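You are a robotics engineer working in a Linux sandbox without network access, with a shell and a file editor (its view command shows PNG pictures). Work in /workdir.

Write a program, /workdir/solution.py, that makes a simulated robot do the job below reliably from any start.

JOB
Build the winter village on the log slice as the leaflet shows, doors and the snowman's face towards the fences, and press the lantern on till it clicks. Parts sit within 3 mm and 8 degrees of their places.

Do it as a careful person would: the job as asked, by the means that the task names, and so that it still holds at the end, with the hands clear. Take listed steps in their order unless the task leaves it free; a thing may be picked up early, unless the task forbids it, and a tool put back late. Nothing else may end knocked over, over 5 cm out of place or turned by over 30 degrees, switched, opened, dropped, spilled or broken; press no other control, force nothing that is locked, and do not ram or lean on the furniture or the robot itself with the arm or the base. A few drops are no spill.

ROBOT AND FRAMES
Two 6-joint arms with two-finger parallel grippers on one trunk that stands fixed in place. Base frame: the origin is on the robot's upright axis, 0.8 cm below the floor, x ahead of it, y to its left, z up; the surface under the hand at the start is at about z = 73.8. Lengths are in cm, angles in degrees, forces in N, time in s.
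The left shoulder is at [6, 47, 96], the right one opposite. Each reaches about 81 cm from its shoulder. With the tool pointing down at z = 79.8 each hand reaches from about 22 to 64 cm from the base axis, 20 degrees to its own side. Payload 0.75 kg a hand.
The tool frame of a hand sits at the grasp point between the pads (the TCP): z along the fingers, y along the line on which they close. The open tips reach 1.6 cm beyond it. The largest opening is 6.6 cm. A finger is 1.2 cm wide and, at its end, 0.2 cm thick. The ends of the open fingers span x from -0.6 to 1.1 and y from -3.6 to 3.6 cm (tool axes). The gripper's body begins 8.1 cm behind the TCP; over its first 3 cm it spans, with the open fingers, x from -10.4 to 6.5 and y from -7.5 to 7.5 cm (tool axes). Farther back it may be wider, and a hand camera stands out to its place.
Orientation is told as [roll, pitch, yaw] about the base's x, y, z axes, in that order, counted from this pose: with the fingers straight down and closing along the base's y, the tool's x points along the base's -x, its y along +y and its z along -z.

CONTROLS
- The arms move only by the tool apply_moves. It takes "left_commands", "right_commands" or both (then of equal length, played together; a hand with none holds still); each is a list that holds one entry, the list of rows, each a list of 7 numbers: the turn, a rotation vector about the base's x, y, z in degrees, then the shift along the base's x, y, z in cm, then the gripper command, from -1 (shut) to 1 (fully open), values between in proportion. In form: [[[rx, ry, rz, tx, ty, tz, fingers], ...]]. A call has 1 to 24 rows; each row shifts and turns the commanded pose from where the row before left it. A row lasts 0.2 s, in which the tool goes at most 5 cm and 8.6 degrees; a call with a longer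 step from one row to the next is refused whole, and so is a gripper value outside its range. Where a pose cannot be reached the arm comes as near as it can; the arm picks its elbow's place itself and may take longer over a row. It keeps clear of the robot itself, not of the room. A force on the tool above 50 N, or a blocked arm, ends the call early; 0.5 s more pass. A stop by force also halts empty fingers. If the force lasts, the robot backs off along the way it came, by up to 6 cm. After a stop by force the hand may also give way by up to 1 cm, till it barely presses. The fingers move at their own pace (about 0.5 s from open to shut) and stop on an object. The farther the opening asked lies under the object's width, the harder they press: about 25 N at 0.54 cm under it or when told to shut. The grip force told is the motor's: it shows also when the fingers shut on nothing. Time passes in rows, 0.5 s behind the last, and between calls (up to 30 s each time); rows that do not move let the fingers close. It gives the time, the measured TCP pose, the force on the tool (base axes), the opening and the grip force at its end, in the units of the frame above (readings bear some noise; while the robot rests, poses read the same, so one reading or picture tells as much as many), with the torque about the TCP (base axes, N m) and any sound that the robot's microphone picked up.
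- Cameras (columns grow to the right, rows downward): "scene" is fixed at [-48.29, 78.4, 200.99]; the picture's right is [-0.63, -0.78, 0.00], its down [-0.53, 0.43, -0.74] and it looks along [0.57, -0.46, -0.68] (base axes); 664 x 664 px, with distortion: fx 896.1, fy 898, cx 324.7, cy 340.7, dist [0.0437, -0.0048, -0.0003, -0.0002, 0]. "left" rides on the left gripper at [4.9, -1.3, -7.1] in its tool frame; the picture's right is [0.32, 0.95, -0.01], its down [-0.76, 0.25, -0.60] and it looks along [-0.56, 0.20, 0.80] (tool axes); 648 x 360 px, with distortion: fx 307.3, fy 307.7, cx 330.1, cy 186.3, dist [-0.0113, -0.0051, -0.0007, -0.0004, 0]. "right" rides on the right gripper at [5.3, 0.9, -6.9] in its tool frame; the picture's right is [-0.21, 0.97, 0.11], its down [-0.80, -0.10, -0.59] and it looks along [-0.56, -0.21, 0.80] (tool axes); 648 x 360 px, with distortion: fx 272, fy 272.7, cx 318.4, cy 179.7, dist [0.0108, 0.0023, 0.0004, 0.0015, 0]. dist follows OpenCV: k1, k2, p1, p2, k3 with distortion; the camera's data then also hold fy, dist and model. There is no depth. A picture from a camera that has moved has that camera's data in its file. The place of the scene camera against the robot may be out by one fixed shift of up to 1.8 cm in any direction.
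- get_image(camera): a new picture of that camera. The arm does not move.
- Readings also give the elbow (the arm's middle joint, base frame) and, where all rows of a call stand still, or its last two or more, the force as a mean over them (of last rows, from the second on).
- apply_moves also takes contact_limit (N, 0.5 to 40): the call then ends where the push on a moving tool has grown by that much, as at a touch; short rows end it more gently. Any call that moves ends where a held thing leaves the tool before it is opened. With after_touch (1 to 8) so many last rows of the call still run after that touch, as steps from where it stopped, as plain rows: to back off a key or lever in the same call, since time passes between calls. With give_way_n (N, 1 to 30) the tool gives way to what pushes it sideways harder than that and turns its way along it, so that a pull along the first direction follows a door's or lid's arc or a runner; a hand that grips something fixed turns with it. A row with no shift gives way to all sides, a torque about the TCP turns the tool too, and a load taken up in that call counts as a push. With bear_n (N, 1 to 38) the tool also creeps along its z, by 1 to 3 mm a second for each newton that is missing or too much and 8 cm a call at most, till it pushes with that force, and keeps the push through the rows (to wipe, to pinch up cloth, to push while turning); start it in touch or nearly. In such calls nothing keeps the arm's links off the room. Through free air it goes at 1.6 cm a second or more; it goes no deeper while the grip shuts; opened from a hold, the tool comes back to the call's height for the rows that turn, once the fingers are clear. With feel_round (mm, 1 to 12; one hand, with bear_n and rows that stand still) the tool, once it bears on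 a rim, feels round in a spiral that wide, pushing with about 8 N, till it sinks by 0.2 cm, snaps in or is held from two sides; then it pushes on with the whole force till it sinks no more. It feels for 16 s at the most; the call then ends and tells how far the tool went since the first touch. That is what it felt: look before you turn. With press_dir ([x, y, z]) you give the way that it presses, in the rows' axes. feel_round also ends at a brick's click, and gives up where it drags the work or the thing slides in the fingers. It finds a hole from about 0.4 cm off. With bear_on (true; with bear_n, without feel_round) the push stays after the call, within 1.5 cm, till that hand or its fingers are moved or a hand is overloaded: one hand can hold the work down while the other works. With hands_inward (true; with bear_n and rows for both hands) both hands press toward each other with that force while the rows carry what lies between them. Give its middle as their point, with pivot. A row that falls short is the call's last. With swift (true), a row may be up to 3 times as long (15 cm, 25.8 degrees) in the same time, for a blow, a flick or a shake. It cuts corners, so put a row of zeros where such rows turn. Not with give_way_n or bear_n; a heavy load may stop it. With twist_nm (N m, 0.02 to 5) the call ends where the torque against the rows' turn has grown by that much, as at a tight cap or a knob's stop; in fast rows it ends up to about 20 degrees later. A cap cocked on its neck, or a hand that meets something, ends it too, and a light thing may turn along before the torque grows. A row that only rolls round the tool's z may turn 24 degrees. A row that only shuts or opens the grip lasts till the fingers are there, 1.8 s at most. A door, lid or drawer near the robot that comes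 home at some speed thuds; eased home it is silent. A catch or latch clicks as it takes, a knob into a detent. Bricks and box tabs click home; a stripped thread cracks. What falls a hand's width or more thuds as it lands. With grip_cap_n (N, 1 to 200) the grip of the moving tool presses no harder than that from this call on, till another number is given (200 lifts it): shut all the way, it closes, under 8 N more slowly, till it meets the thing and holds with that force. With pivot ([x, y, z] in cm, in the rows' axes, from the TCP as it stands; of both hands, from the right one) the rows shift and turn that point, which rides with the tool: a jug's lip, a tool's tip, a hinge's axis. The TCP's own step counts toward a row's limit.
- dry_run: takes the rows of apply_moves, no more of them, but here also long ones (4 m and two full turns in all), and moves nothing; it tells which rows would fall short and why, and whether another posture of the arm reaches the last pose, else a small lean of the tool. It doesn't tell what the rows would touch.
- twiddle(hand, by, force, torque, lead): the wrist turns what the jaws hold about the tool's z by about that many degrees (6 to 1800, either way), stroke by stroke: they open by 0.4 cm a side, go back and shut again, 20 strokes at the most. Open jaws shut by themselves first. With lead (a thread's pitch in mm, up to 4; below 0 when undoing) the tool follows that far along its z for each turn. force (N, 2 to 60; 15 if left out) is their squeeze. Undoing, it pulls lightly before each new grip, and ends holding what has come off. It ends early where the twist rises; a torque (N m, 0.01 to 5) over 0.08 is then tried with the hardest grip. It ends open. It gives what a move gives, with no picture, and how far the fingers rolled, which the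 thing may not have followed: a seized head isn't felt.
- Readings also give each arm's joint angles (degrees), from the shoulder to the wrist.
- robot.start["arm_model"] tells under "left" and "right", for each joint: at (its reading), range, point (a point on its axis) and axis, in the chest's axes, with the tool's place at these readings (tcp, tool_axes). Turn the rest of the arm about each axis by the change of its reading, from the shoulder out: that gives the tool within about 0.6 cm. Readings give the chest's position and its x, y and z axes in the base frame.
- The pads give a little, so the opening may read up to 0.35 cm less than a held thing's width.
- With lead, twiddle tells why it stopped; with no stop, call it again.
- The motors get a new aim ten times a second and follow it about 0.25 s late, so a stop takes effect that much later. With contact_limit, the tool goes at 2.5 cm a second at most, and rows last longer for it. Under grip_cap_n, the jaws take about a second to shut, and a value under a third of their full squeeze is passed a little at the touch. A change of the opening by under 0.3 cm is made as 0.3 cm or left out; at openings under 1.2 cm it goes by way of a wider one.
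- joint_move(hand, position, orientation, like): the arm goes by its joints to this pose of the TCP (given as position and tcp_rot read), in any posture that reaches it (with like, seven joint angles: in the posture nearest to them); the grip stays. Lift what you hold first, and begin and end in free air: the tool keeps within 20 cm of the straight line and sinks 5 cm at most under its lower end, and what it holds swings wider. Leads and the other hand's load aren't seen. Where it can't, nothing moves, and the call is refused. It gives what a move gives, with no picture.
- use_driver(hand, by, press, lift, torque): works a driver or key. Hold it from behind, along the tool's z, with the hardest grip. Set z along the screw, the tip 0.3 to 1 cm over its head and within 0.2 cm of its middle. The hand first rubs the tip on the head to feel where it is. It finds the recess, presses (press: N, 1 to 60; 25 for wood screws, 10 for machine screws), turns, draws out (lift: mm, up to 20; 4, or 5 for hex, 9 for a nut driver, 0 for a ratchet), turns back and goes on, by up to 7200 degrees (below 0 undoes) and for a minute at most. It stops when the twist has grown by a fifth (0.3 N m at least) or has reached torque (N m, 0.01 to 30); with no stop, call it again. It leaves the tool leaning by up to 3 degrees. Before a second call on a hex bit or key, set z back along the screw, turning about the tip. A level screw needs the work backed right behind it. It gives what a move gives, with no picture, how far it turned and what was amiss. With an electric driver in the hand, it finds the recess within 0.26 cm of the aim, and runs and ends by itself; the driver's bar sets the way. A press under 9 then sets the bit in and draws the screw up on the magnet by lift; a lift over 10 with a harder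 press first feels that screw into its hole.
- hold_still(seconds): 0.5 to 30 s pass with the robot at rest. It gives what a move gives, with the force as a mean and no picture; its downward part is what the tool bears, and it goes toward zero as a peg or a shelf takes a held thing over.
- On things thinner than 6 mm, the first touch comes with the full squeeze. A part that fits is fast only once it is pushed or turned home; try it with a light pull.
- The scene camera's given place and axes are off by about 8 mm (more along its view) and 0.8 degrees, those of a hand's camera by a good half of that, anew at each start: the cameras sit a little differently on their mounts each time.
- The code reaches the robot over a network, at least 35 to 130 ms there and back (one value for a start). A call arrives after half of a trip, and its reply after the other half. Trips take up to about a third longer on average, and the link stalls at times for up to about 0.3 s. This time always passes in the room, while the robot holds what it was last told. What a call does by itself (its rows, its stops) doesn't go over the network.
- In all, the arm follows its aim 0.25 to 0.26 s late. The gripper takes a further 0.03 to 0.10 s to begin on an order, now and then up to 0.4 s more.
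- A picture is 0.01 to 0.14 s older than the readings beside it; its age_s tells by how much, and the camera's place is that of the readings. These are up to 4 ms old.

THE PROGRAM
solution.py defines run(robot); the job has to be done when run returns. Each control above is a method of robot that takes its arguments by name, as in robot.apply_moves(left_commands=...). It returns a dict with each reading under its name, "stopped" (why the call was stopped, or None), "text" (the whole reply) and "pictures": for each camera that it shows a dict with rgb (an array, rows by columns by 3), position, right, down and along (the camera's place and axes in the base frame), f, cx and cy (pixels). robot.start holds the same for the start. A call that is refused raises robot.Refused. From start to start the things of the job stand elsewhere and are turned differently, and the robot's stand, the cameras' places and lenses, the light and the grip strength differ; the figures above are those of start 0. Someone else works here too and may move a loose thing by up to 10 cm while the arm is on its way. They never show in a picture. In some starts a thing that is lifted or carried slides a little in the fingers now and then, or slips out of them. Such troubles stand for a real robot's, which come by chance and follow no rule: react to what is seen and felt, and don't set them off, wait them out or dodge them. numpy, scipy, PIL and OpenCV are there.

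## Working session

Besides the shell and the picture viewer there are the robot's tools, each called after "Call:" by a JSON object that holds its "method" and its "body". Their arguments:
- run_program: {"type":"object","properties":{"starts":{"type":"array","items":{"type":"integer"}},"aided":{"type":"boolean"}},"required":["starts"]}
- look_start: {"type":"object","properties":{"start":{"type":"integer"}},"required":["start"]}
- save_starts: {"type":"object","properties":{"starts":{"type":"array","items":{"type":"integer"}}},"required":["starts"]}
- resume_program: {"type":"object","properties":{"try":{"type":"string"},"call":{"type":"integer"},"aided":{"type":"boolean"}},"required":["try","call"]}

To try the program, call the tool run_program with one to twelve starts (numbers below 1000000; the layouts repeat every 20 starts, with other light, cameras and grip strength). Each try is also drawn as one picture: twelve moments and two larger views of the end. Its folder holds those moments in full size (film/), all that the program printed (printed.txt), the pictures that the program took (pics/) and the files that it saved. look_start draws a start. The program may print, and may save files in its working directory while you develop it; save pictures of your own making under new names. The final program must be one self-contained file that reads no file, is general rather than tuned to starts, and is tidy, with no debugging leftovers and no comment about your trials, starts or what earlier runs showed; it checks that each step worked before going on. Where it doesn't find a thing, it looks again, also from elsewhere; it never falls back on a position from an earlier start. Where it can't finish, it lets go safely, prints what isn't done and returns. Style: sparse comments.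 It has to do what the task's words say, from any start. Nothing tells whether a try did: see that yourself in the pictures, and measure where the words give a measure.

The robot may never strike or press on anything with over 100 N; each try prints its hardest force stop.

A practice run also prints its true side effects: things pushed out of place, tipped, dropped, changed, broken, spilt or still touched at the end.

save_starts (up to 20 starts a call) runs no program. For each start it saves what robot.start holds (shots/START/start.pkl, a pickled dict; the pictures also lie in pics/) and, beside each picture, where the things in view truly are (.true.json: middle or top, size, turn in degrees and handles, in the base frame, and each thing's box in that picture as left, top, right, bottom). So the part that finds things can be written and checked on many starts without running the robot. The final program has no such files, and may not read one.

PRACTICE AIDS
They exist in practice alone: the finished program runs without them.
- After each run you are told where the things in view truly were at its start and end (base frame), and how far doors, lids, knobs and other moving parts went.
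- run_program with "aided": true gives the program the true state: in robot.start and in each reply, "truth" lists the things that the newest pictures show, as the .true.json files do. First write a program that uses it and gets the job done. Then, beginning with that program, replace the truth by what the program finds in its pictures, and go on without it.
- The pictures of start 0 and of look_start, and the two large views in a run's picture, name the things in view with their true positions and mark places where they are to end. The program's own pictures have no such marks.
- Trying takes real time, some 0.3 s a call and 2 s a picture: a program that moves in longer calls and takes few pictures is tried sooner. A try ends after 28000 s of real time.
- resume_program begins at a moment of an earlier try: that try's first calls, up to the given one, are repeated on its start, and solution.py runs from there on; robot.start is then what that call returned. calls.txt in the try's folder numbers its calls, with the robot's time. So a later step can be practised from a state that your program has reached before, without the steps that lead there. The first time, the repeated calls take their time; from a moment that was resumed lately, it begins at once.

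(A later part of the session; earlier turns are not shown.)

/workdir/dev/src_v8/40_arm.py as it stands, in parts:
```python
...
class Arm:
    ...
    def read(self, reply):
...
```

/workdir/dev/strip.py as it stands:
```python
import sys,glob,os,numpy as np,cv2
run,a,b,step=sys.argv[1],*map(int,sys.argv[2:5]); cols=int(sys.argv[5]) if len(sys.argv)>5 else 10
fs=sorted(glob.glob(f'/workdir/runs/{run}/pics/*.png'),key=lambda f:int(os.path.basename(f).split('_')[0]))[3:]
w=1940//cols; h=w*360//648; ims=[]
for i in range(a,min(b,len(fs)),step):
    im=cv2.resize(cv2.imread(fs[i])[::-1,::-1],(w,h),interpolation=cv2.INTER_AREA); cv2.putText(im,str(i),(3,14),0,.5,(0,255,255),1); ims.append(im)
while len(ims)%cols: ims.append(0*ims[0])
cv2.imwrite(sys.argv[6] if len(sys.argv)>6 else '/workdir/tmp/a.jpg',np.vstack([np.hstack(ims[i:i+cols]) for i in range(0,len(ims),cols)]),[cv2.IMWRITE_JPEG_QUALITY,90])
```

View /workdir/tmp/s186.jpg

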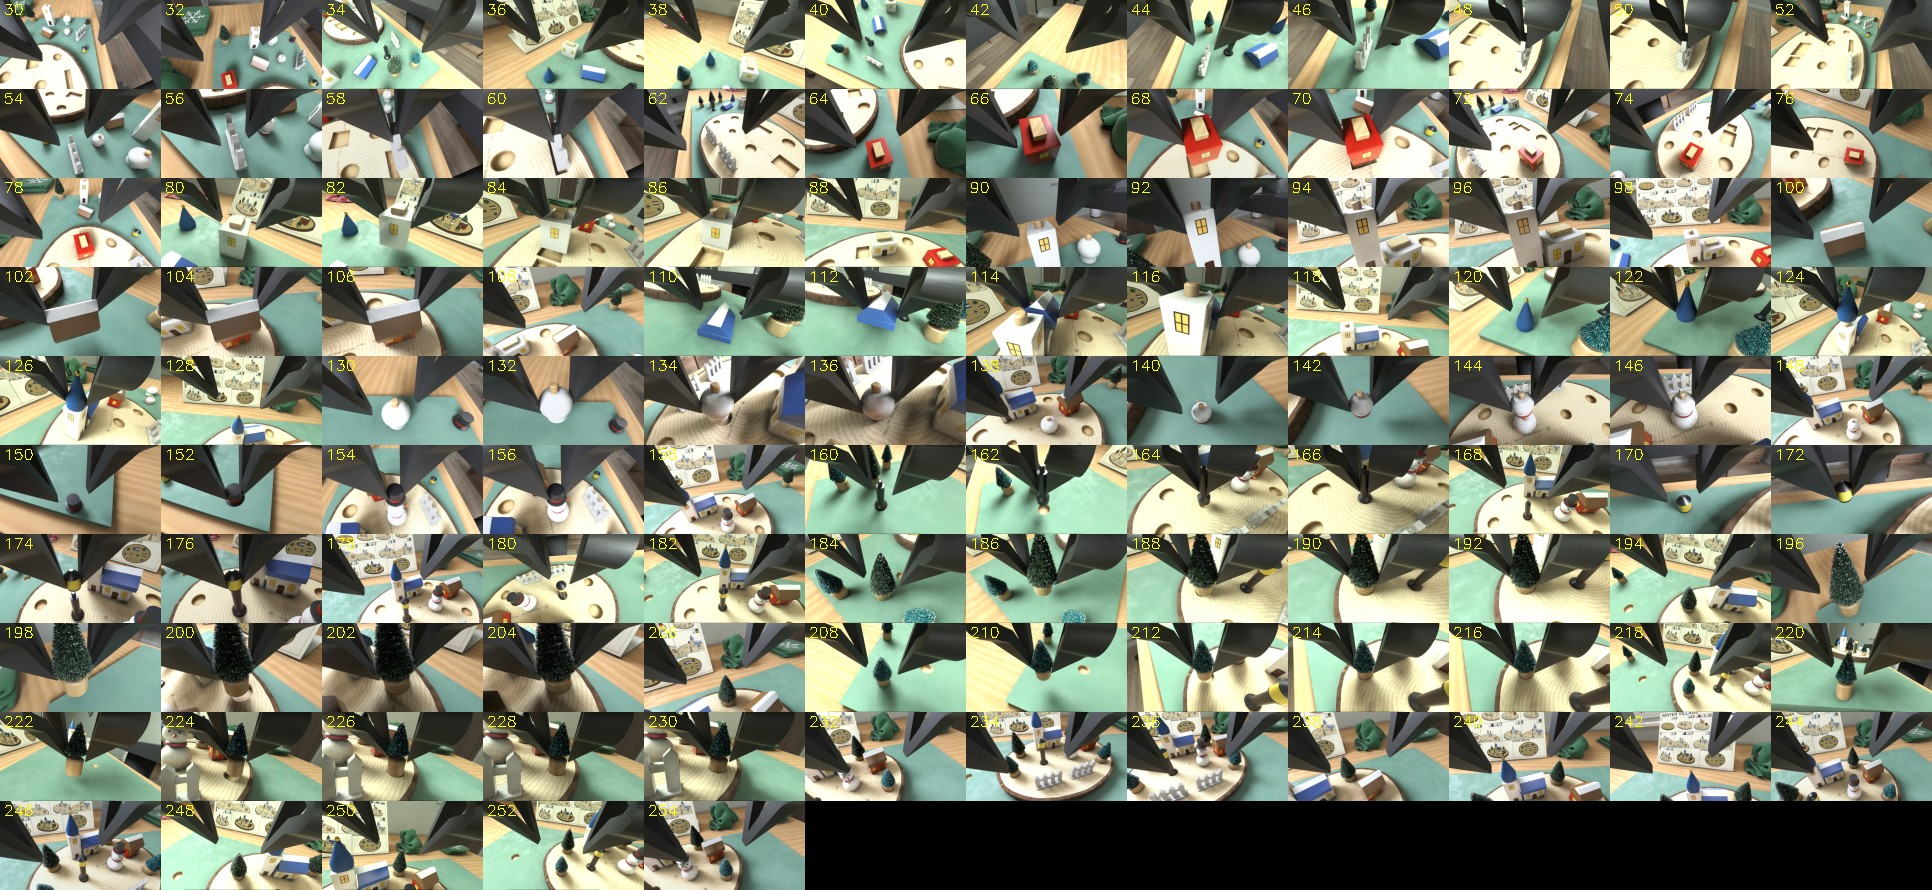

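View /workdir/tmp/s178.jpg

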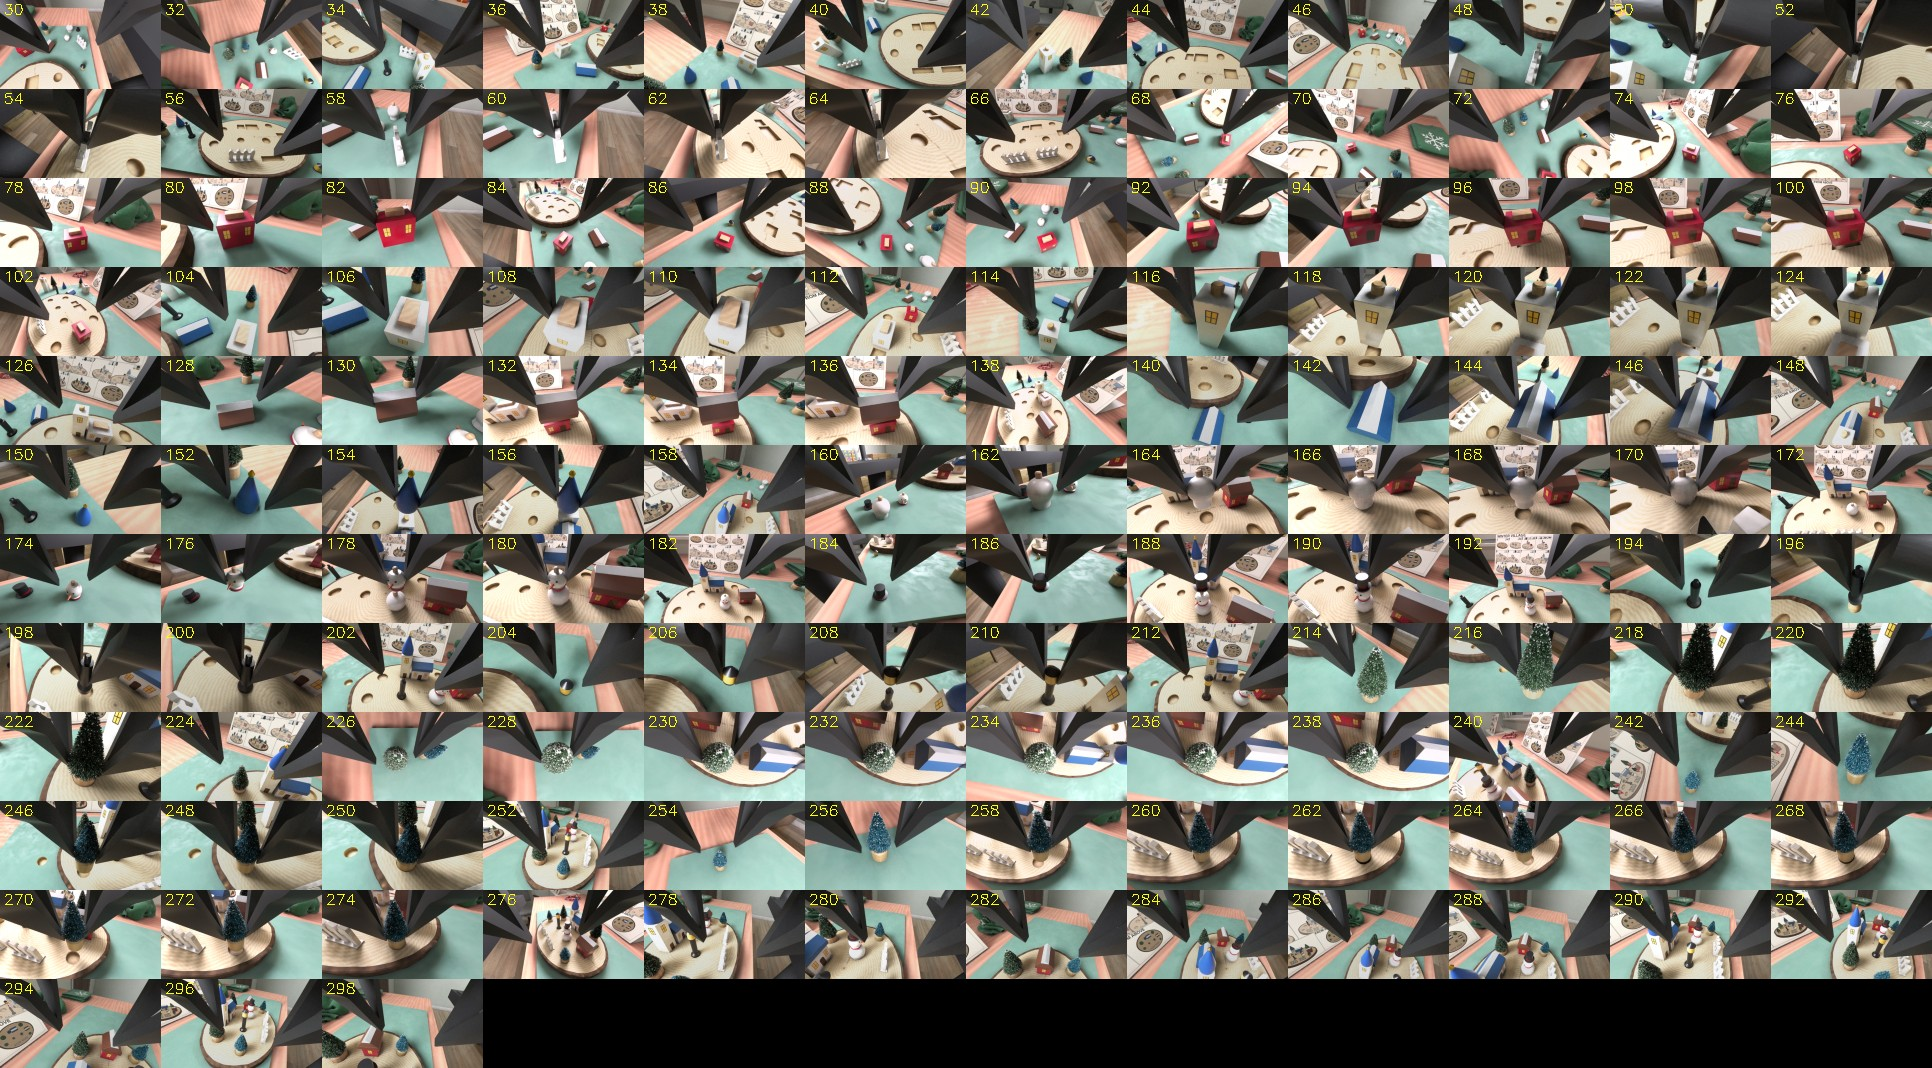

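View /workdir/tmp/s179.jpg

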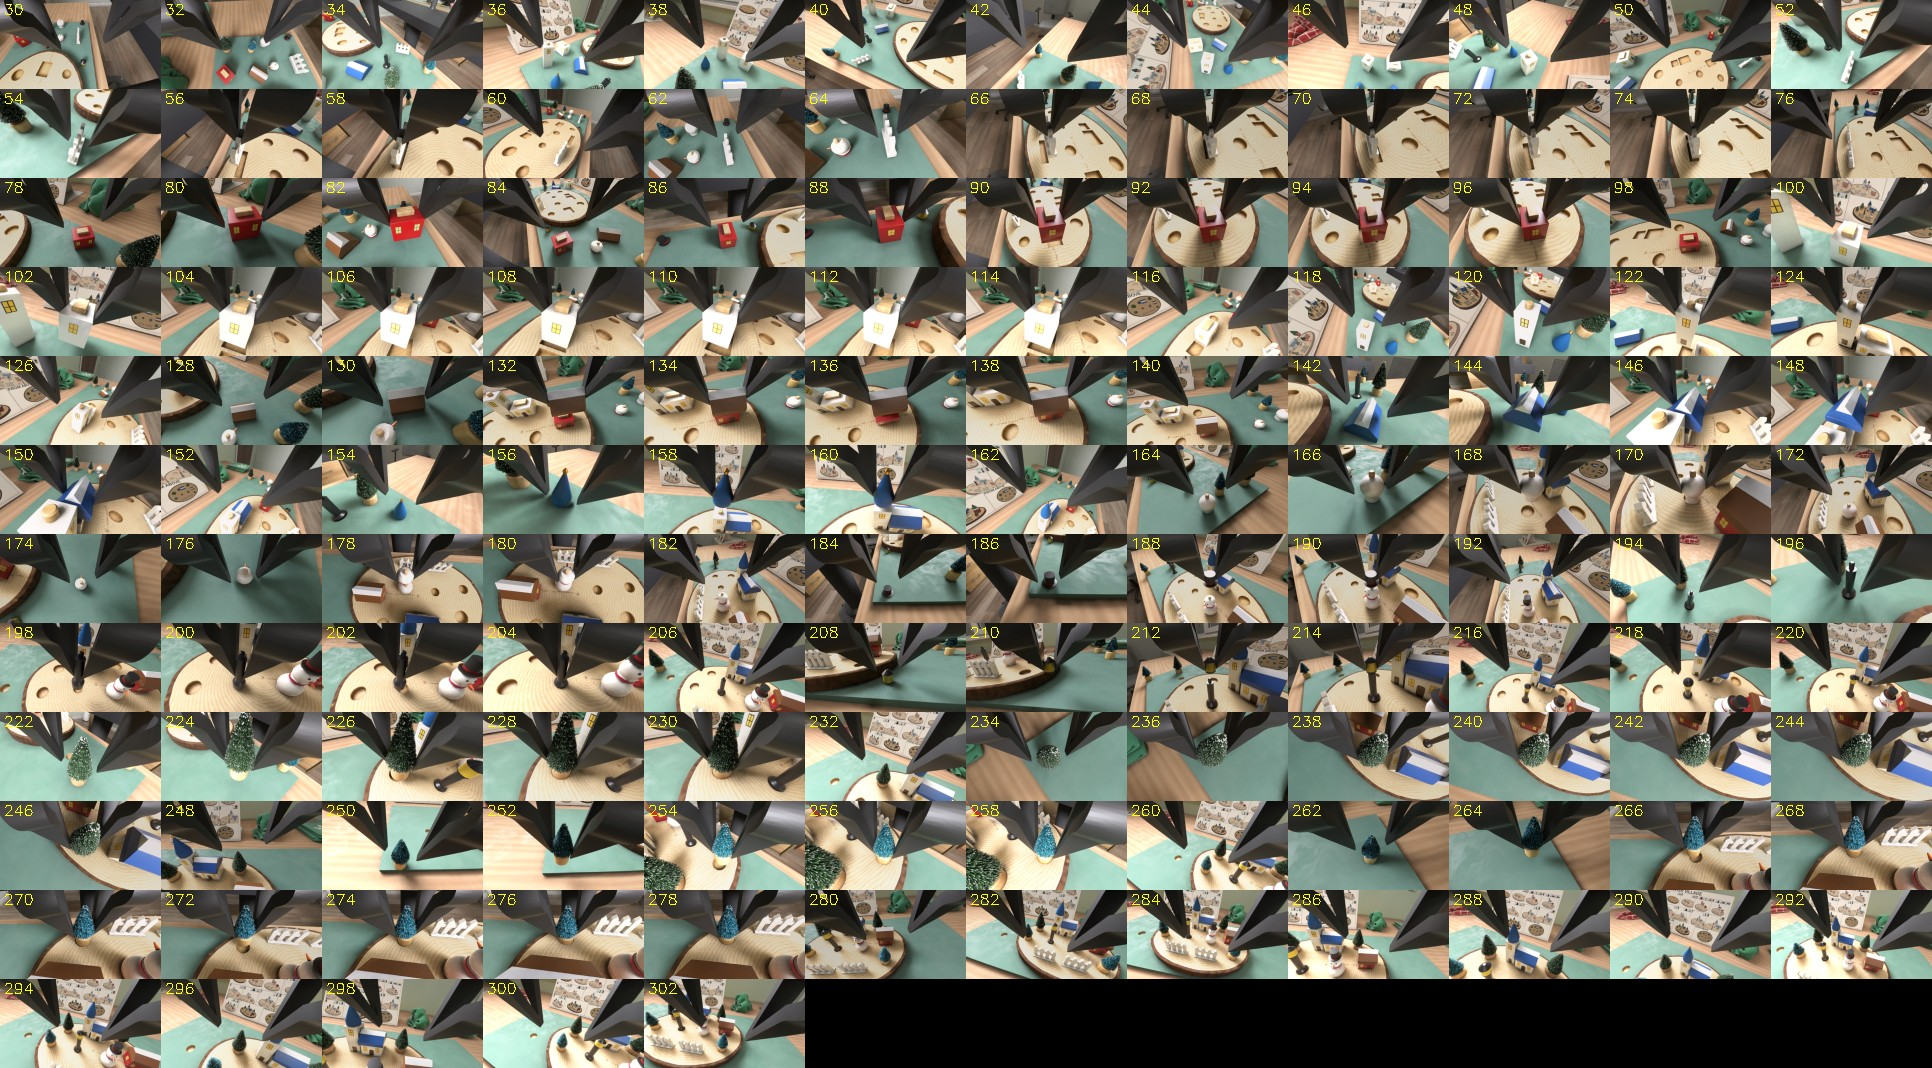

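View /workdir/tmp/s180.jpg

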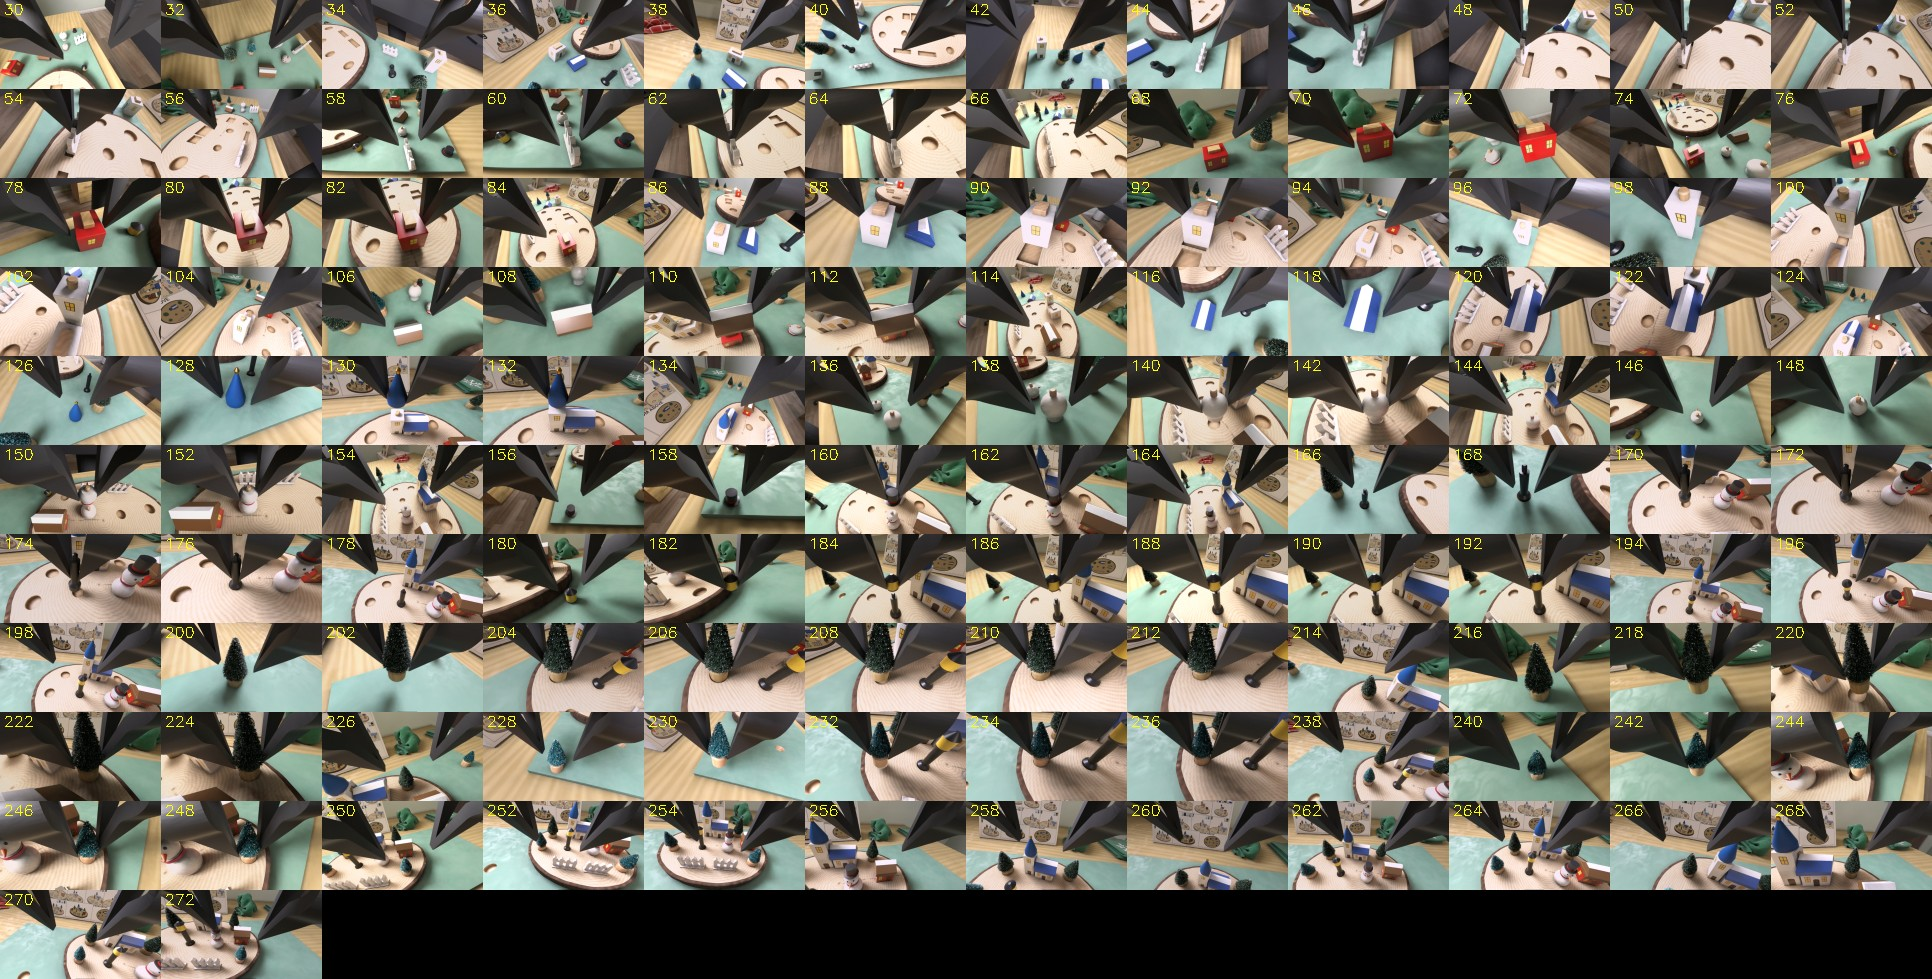

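View /workdir/tmp/s181.jpg

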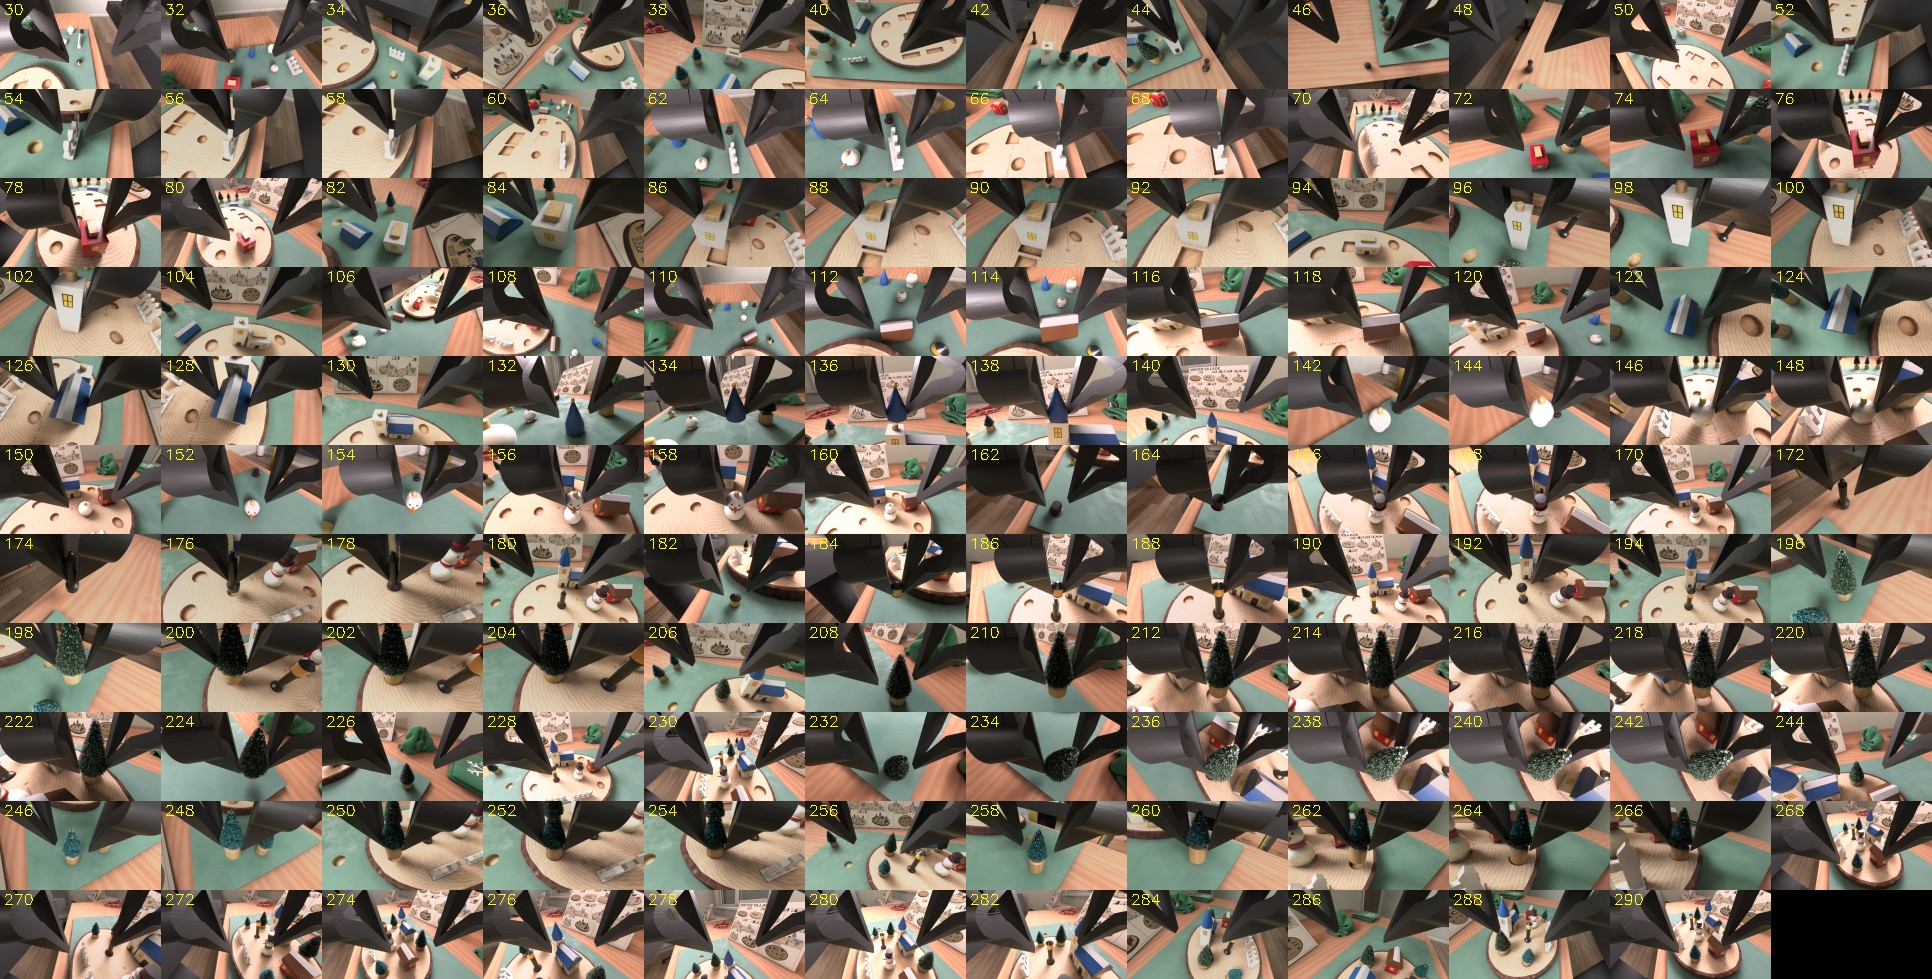

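View /workdir/tmp/s182.jpg

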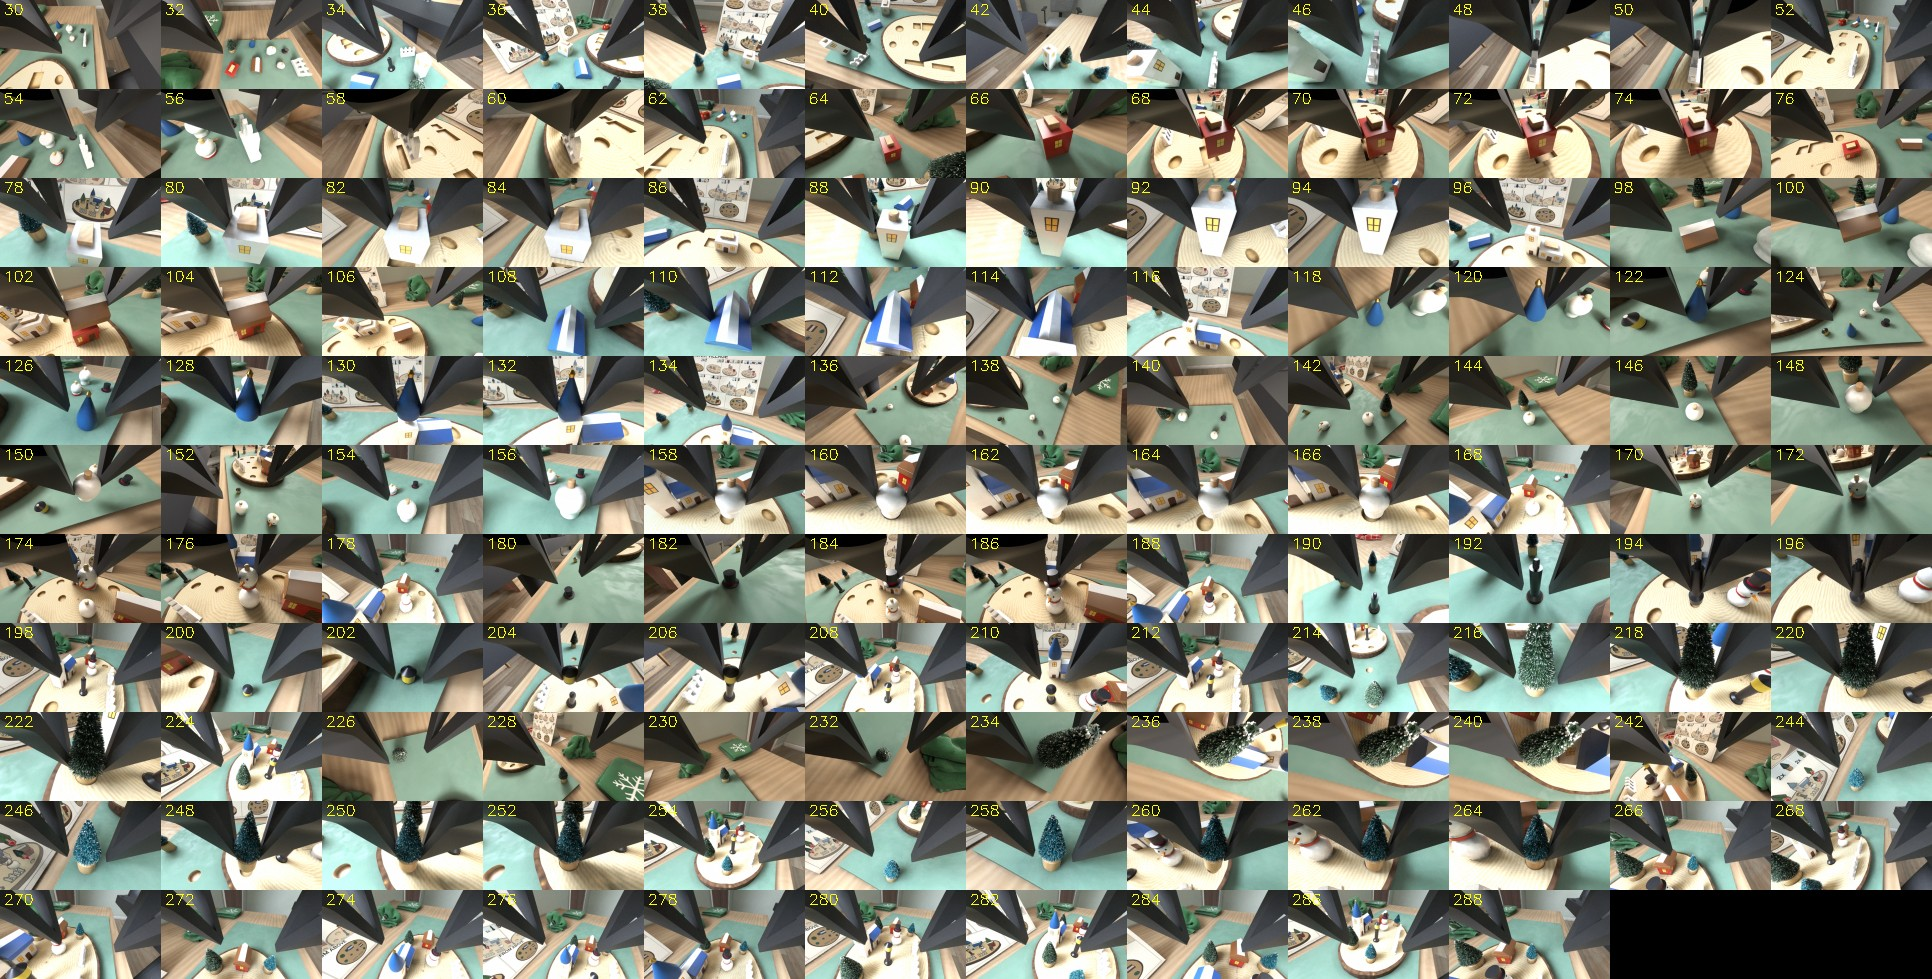

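View /workdir/tmp/s184.jpg

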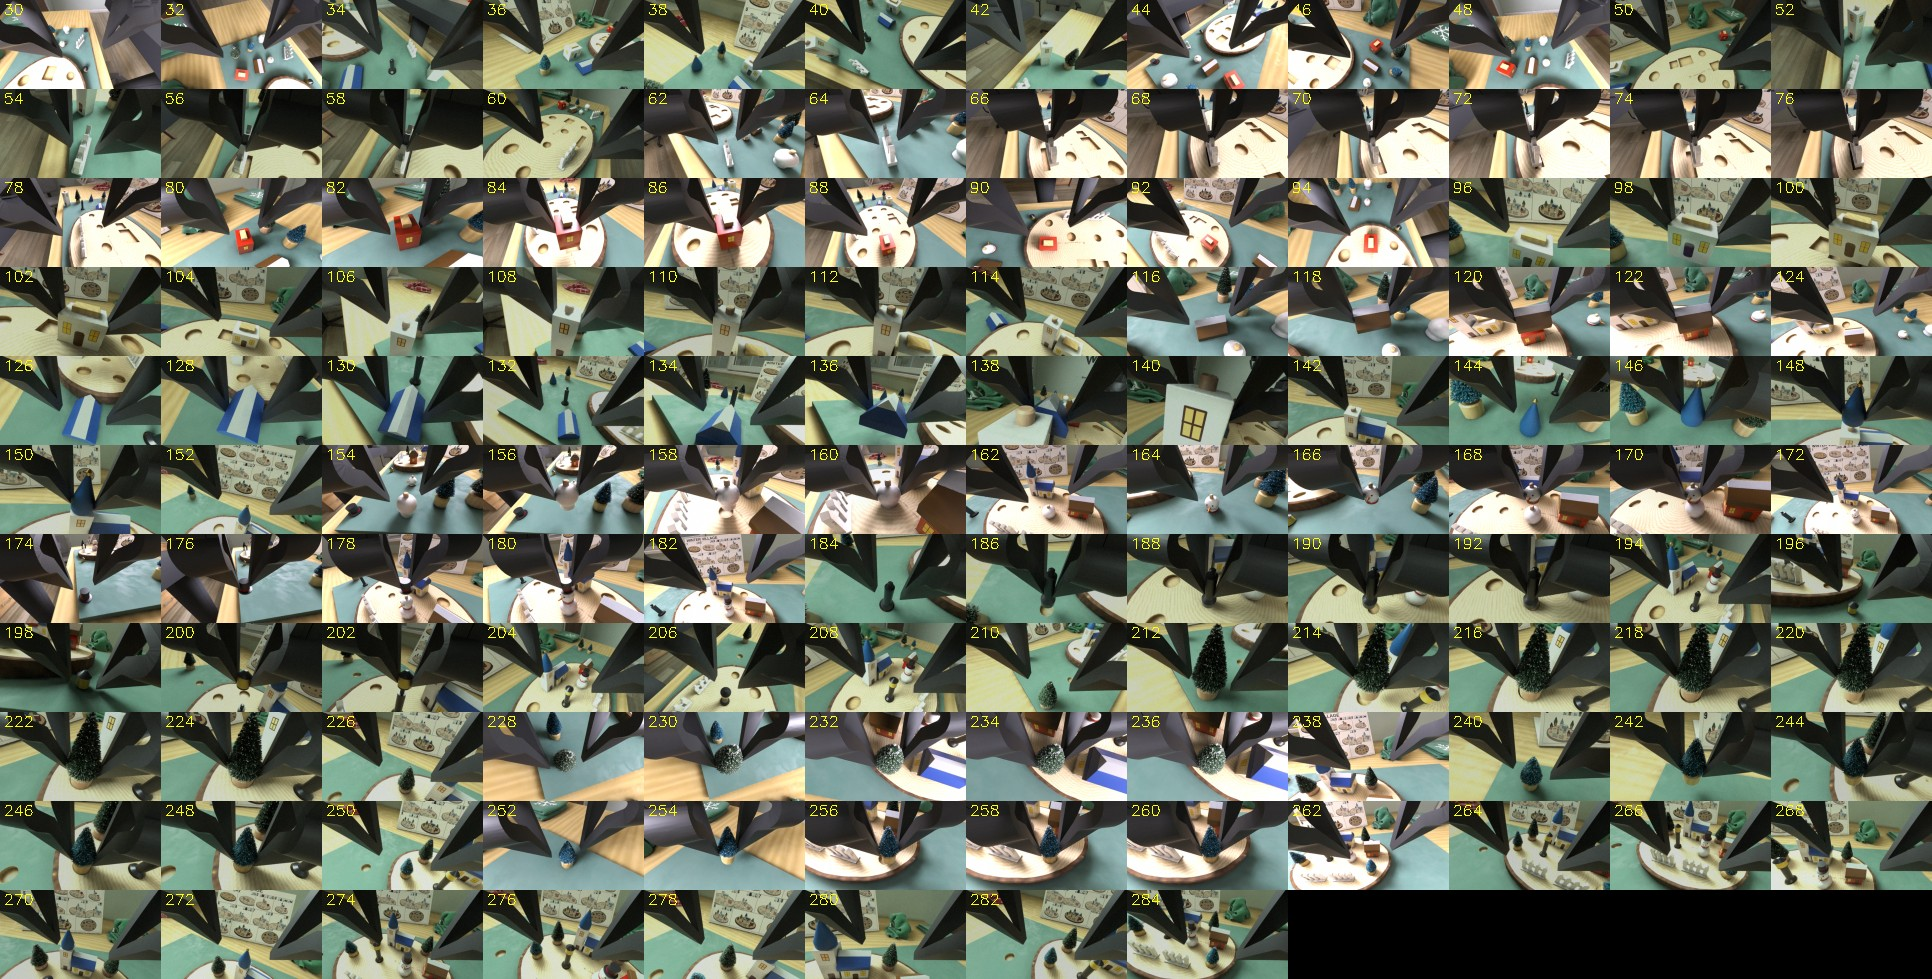

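View /workdir/tmp/s185.jpg

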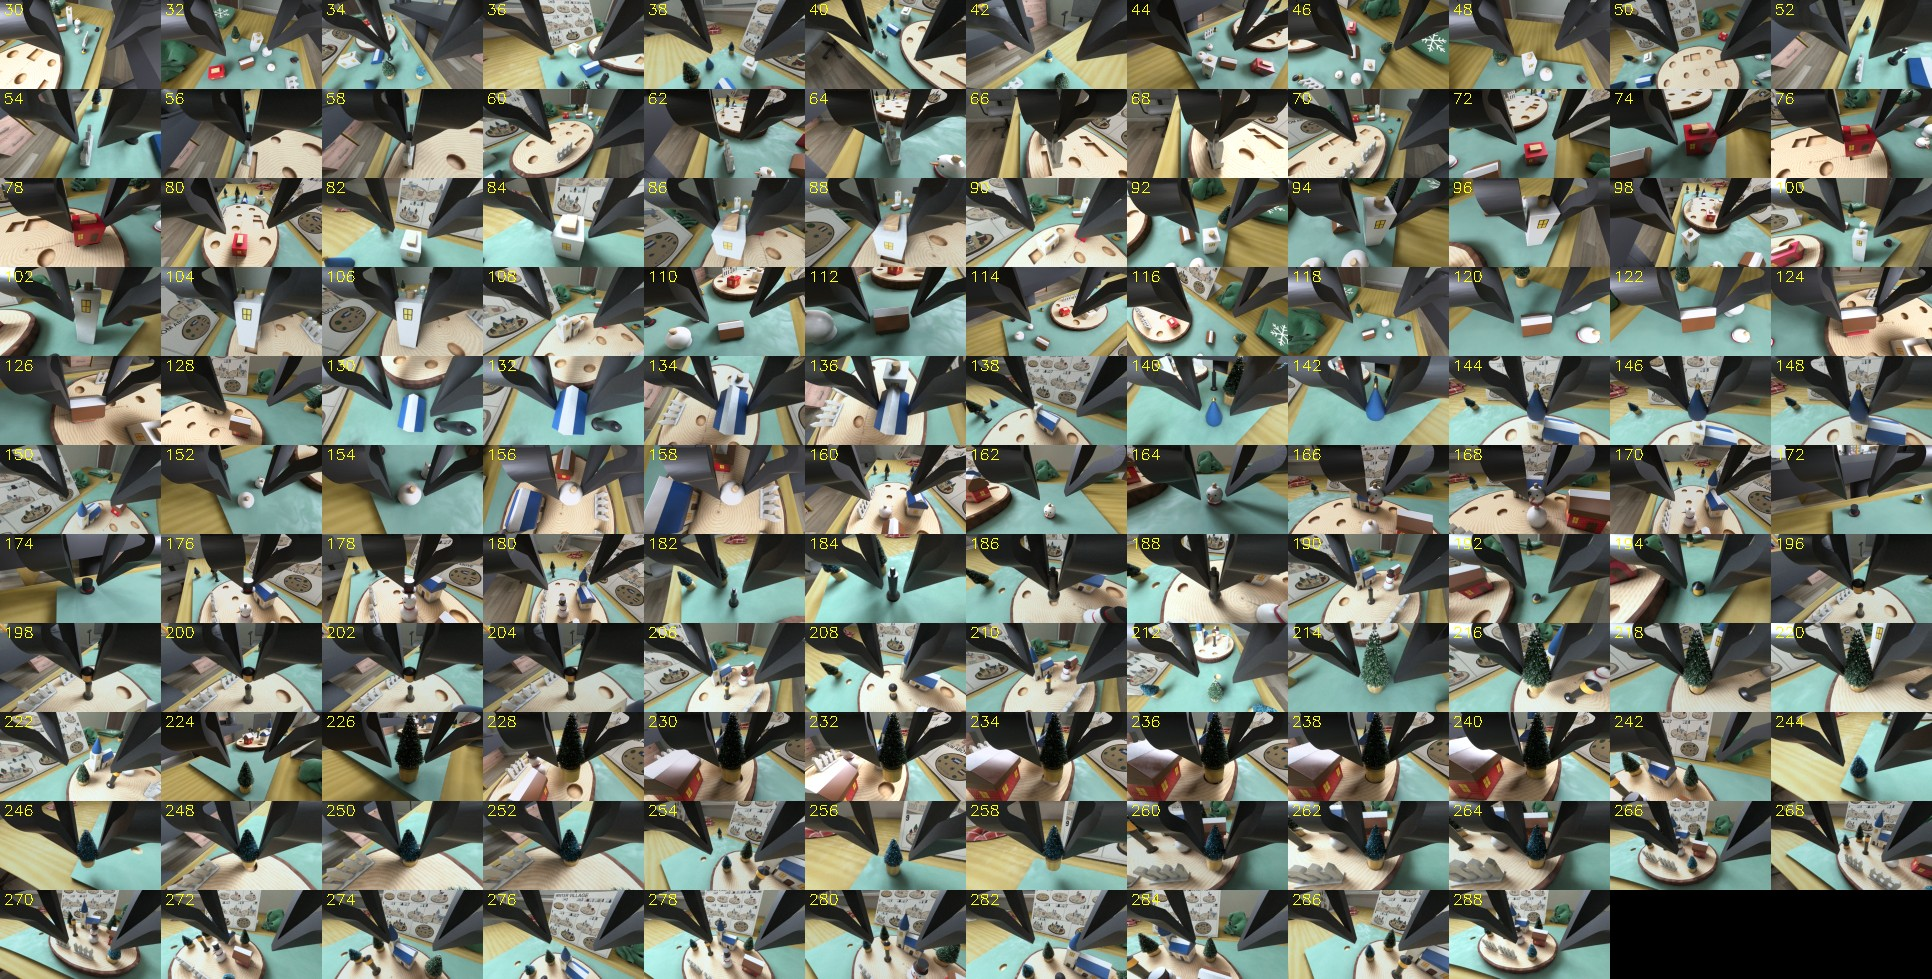

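View /workdir/tmp/s188.jpg

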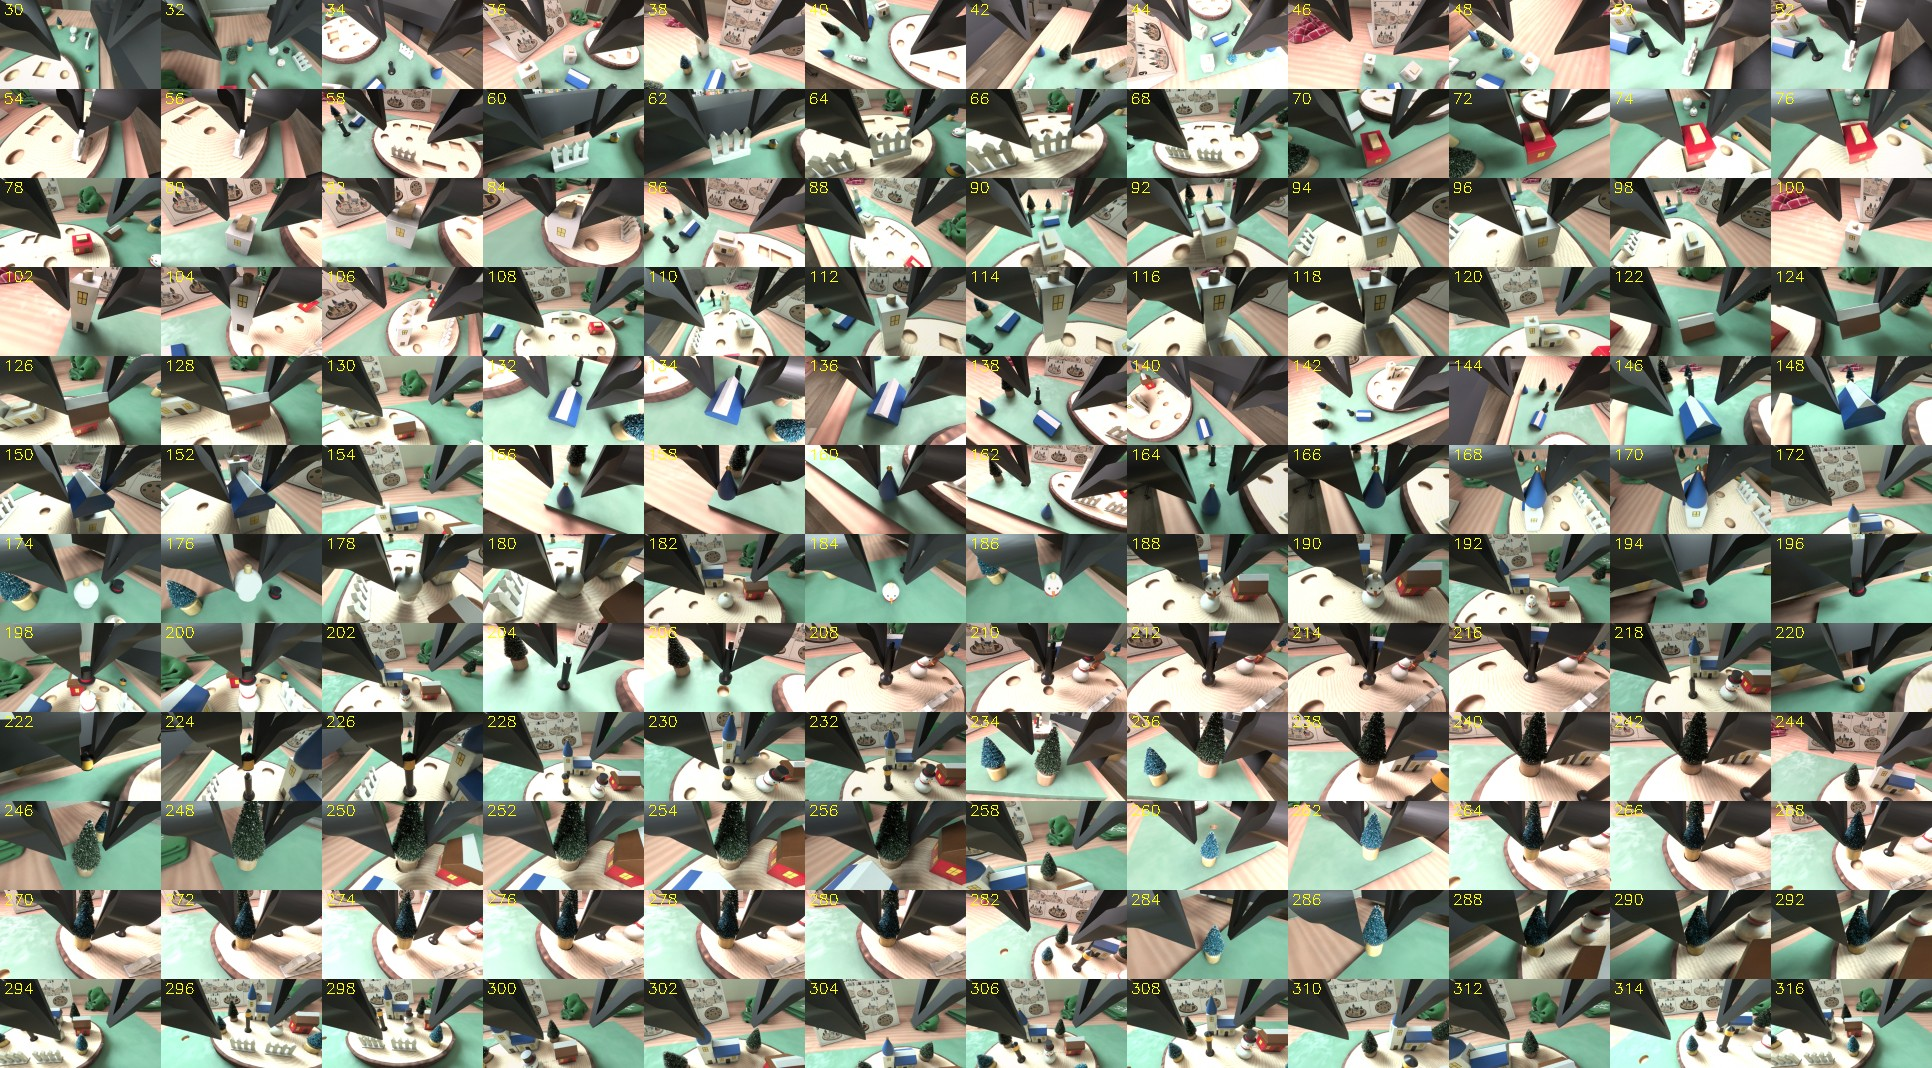

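```bash
cd /workdir && python3 dev/strip.py 025_start185 109 121 1 4 tmp/x.jpg; python3 - <<'E'
import glob,os
fs=sorted(glob.glob('/workdir/runs/025_start185/pics/*.png'),key=lambda f:int(os.path.basename(f).split('_')[0]))[3:]
L=open('/workdir/runs/025_start185/calls.txt').read().splitlines()
k=-1
for l in L:
    if 'get_image' in l: k+=1
    if 109<=k<=115 or 119<=k<=124: print(l, (k,os.path.basename(fs[k])) if 'get_image' in l else '')
E
```

```text
284 527.6 s get_image (109, '325_left.png')
285 532.0 s apply_moves 
286 536.7 s apply_moves 
287 536.8 s get_image (110, '328_right.png')
288 538.4 s apply_moves 
289 538.5 s get_image (111, '330_right.png')
290 539.7 s apply_moves 
291 539.8 s get_image (112, '332_right.png')
292 540.9 s apply_moves 
293 542.5 s apply_moves 
294 543.9 s apply_moves 
295 545.3 s apply_moves 
296 545.4 s get_image (113, '338_right.png')
297 547.5 s apply_moves 
298 548.7 s apply_moves 
299 550.3 s apply_moves 
300 551.7 s apply_moves 
301 554.6 s apply_moves 
302 554.7 s get_image (114, '344_right.png')
303 558.2 s apply_moves 
304 558.3 s get_image (115, '346_right.png')
305 561.1 s apply_moves 
312 572.8 s get_image (119, '355_right.png')
313 574.5 s apply_moves 
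314 574.6 s get_image (120, '357_right.png')
315 575.8 s apply_moves 
316 575.9 s get_image (121, '359_right.png')
317 577.5 s apply_moves 
318 578.9 s apply_moves 
319 580.3 s apply_moves 
320 580.4 s get_image (122, '363_right.png')
321 585.9 s apply_moves 
322 588.7 s apply_moves 
323 588.8 s get_image (123, '366_right.png')
324 590.7 s apply_moves 
325 590.8 s get_image (124, '368_right.png')
326 592.1 s apply_moves 
```

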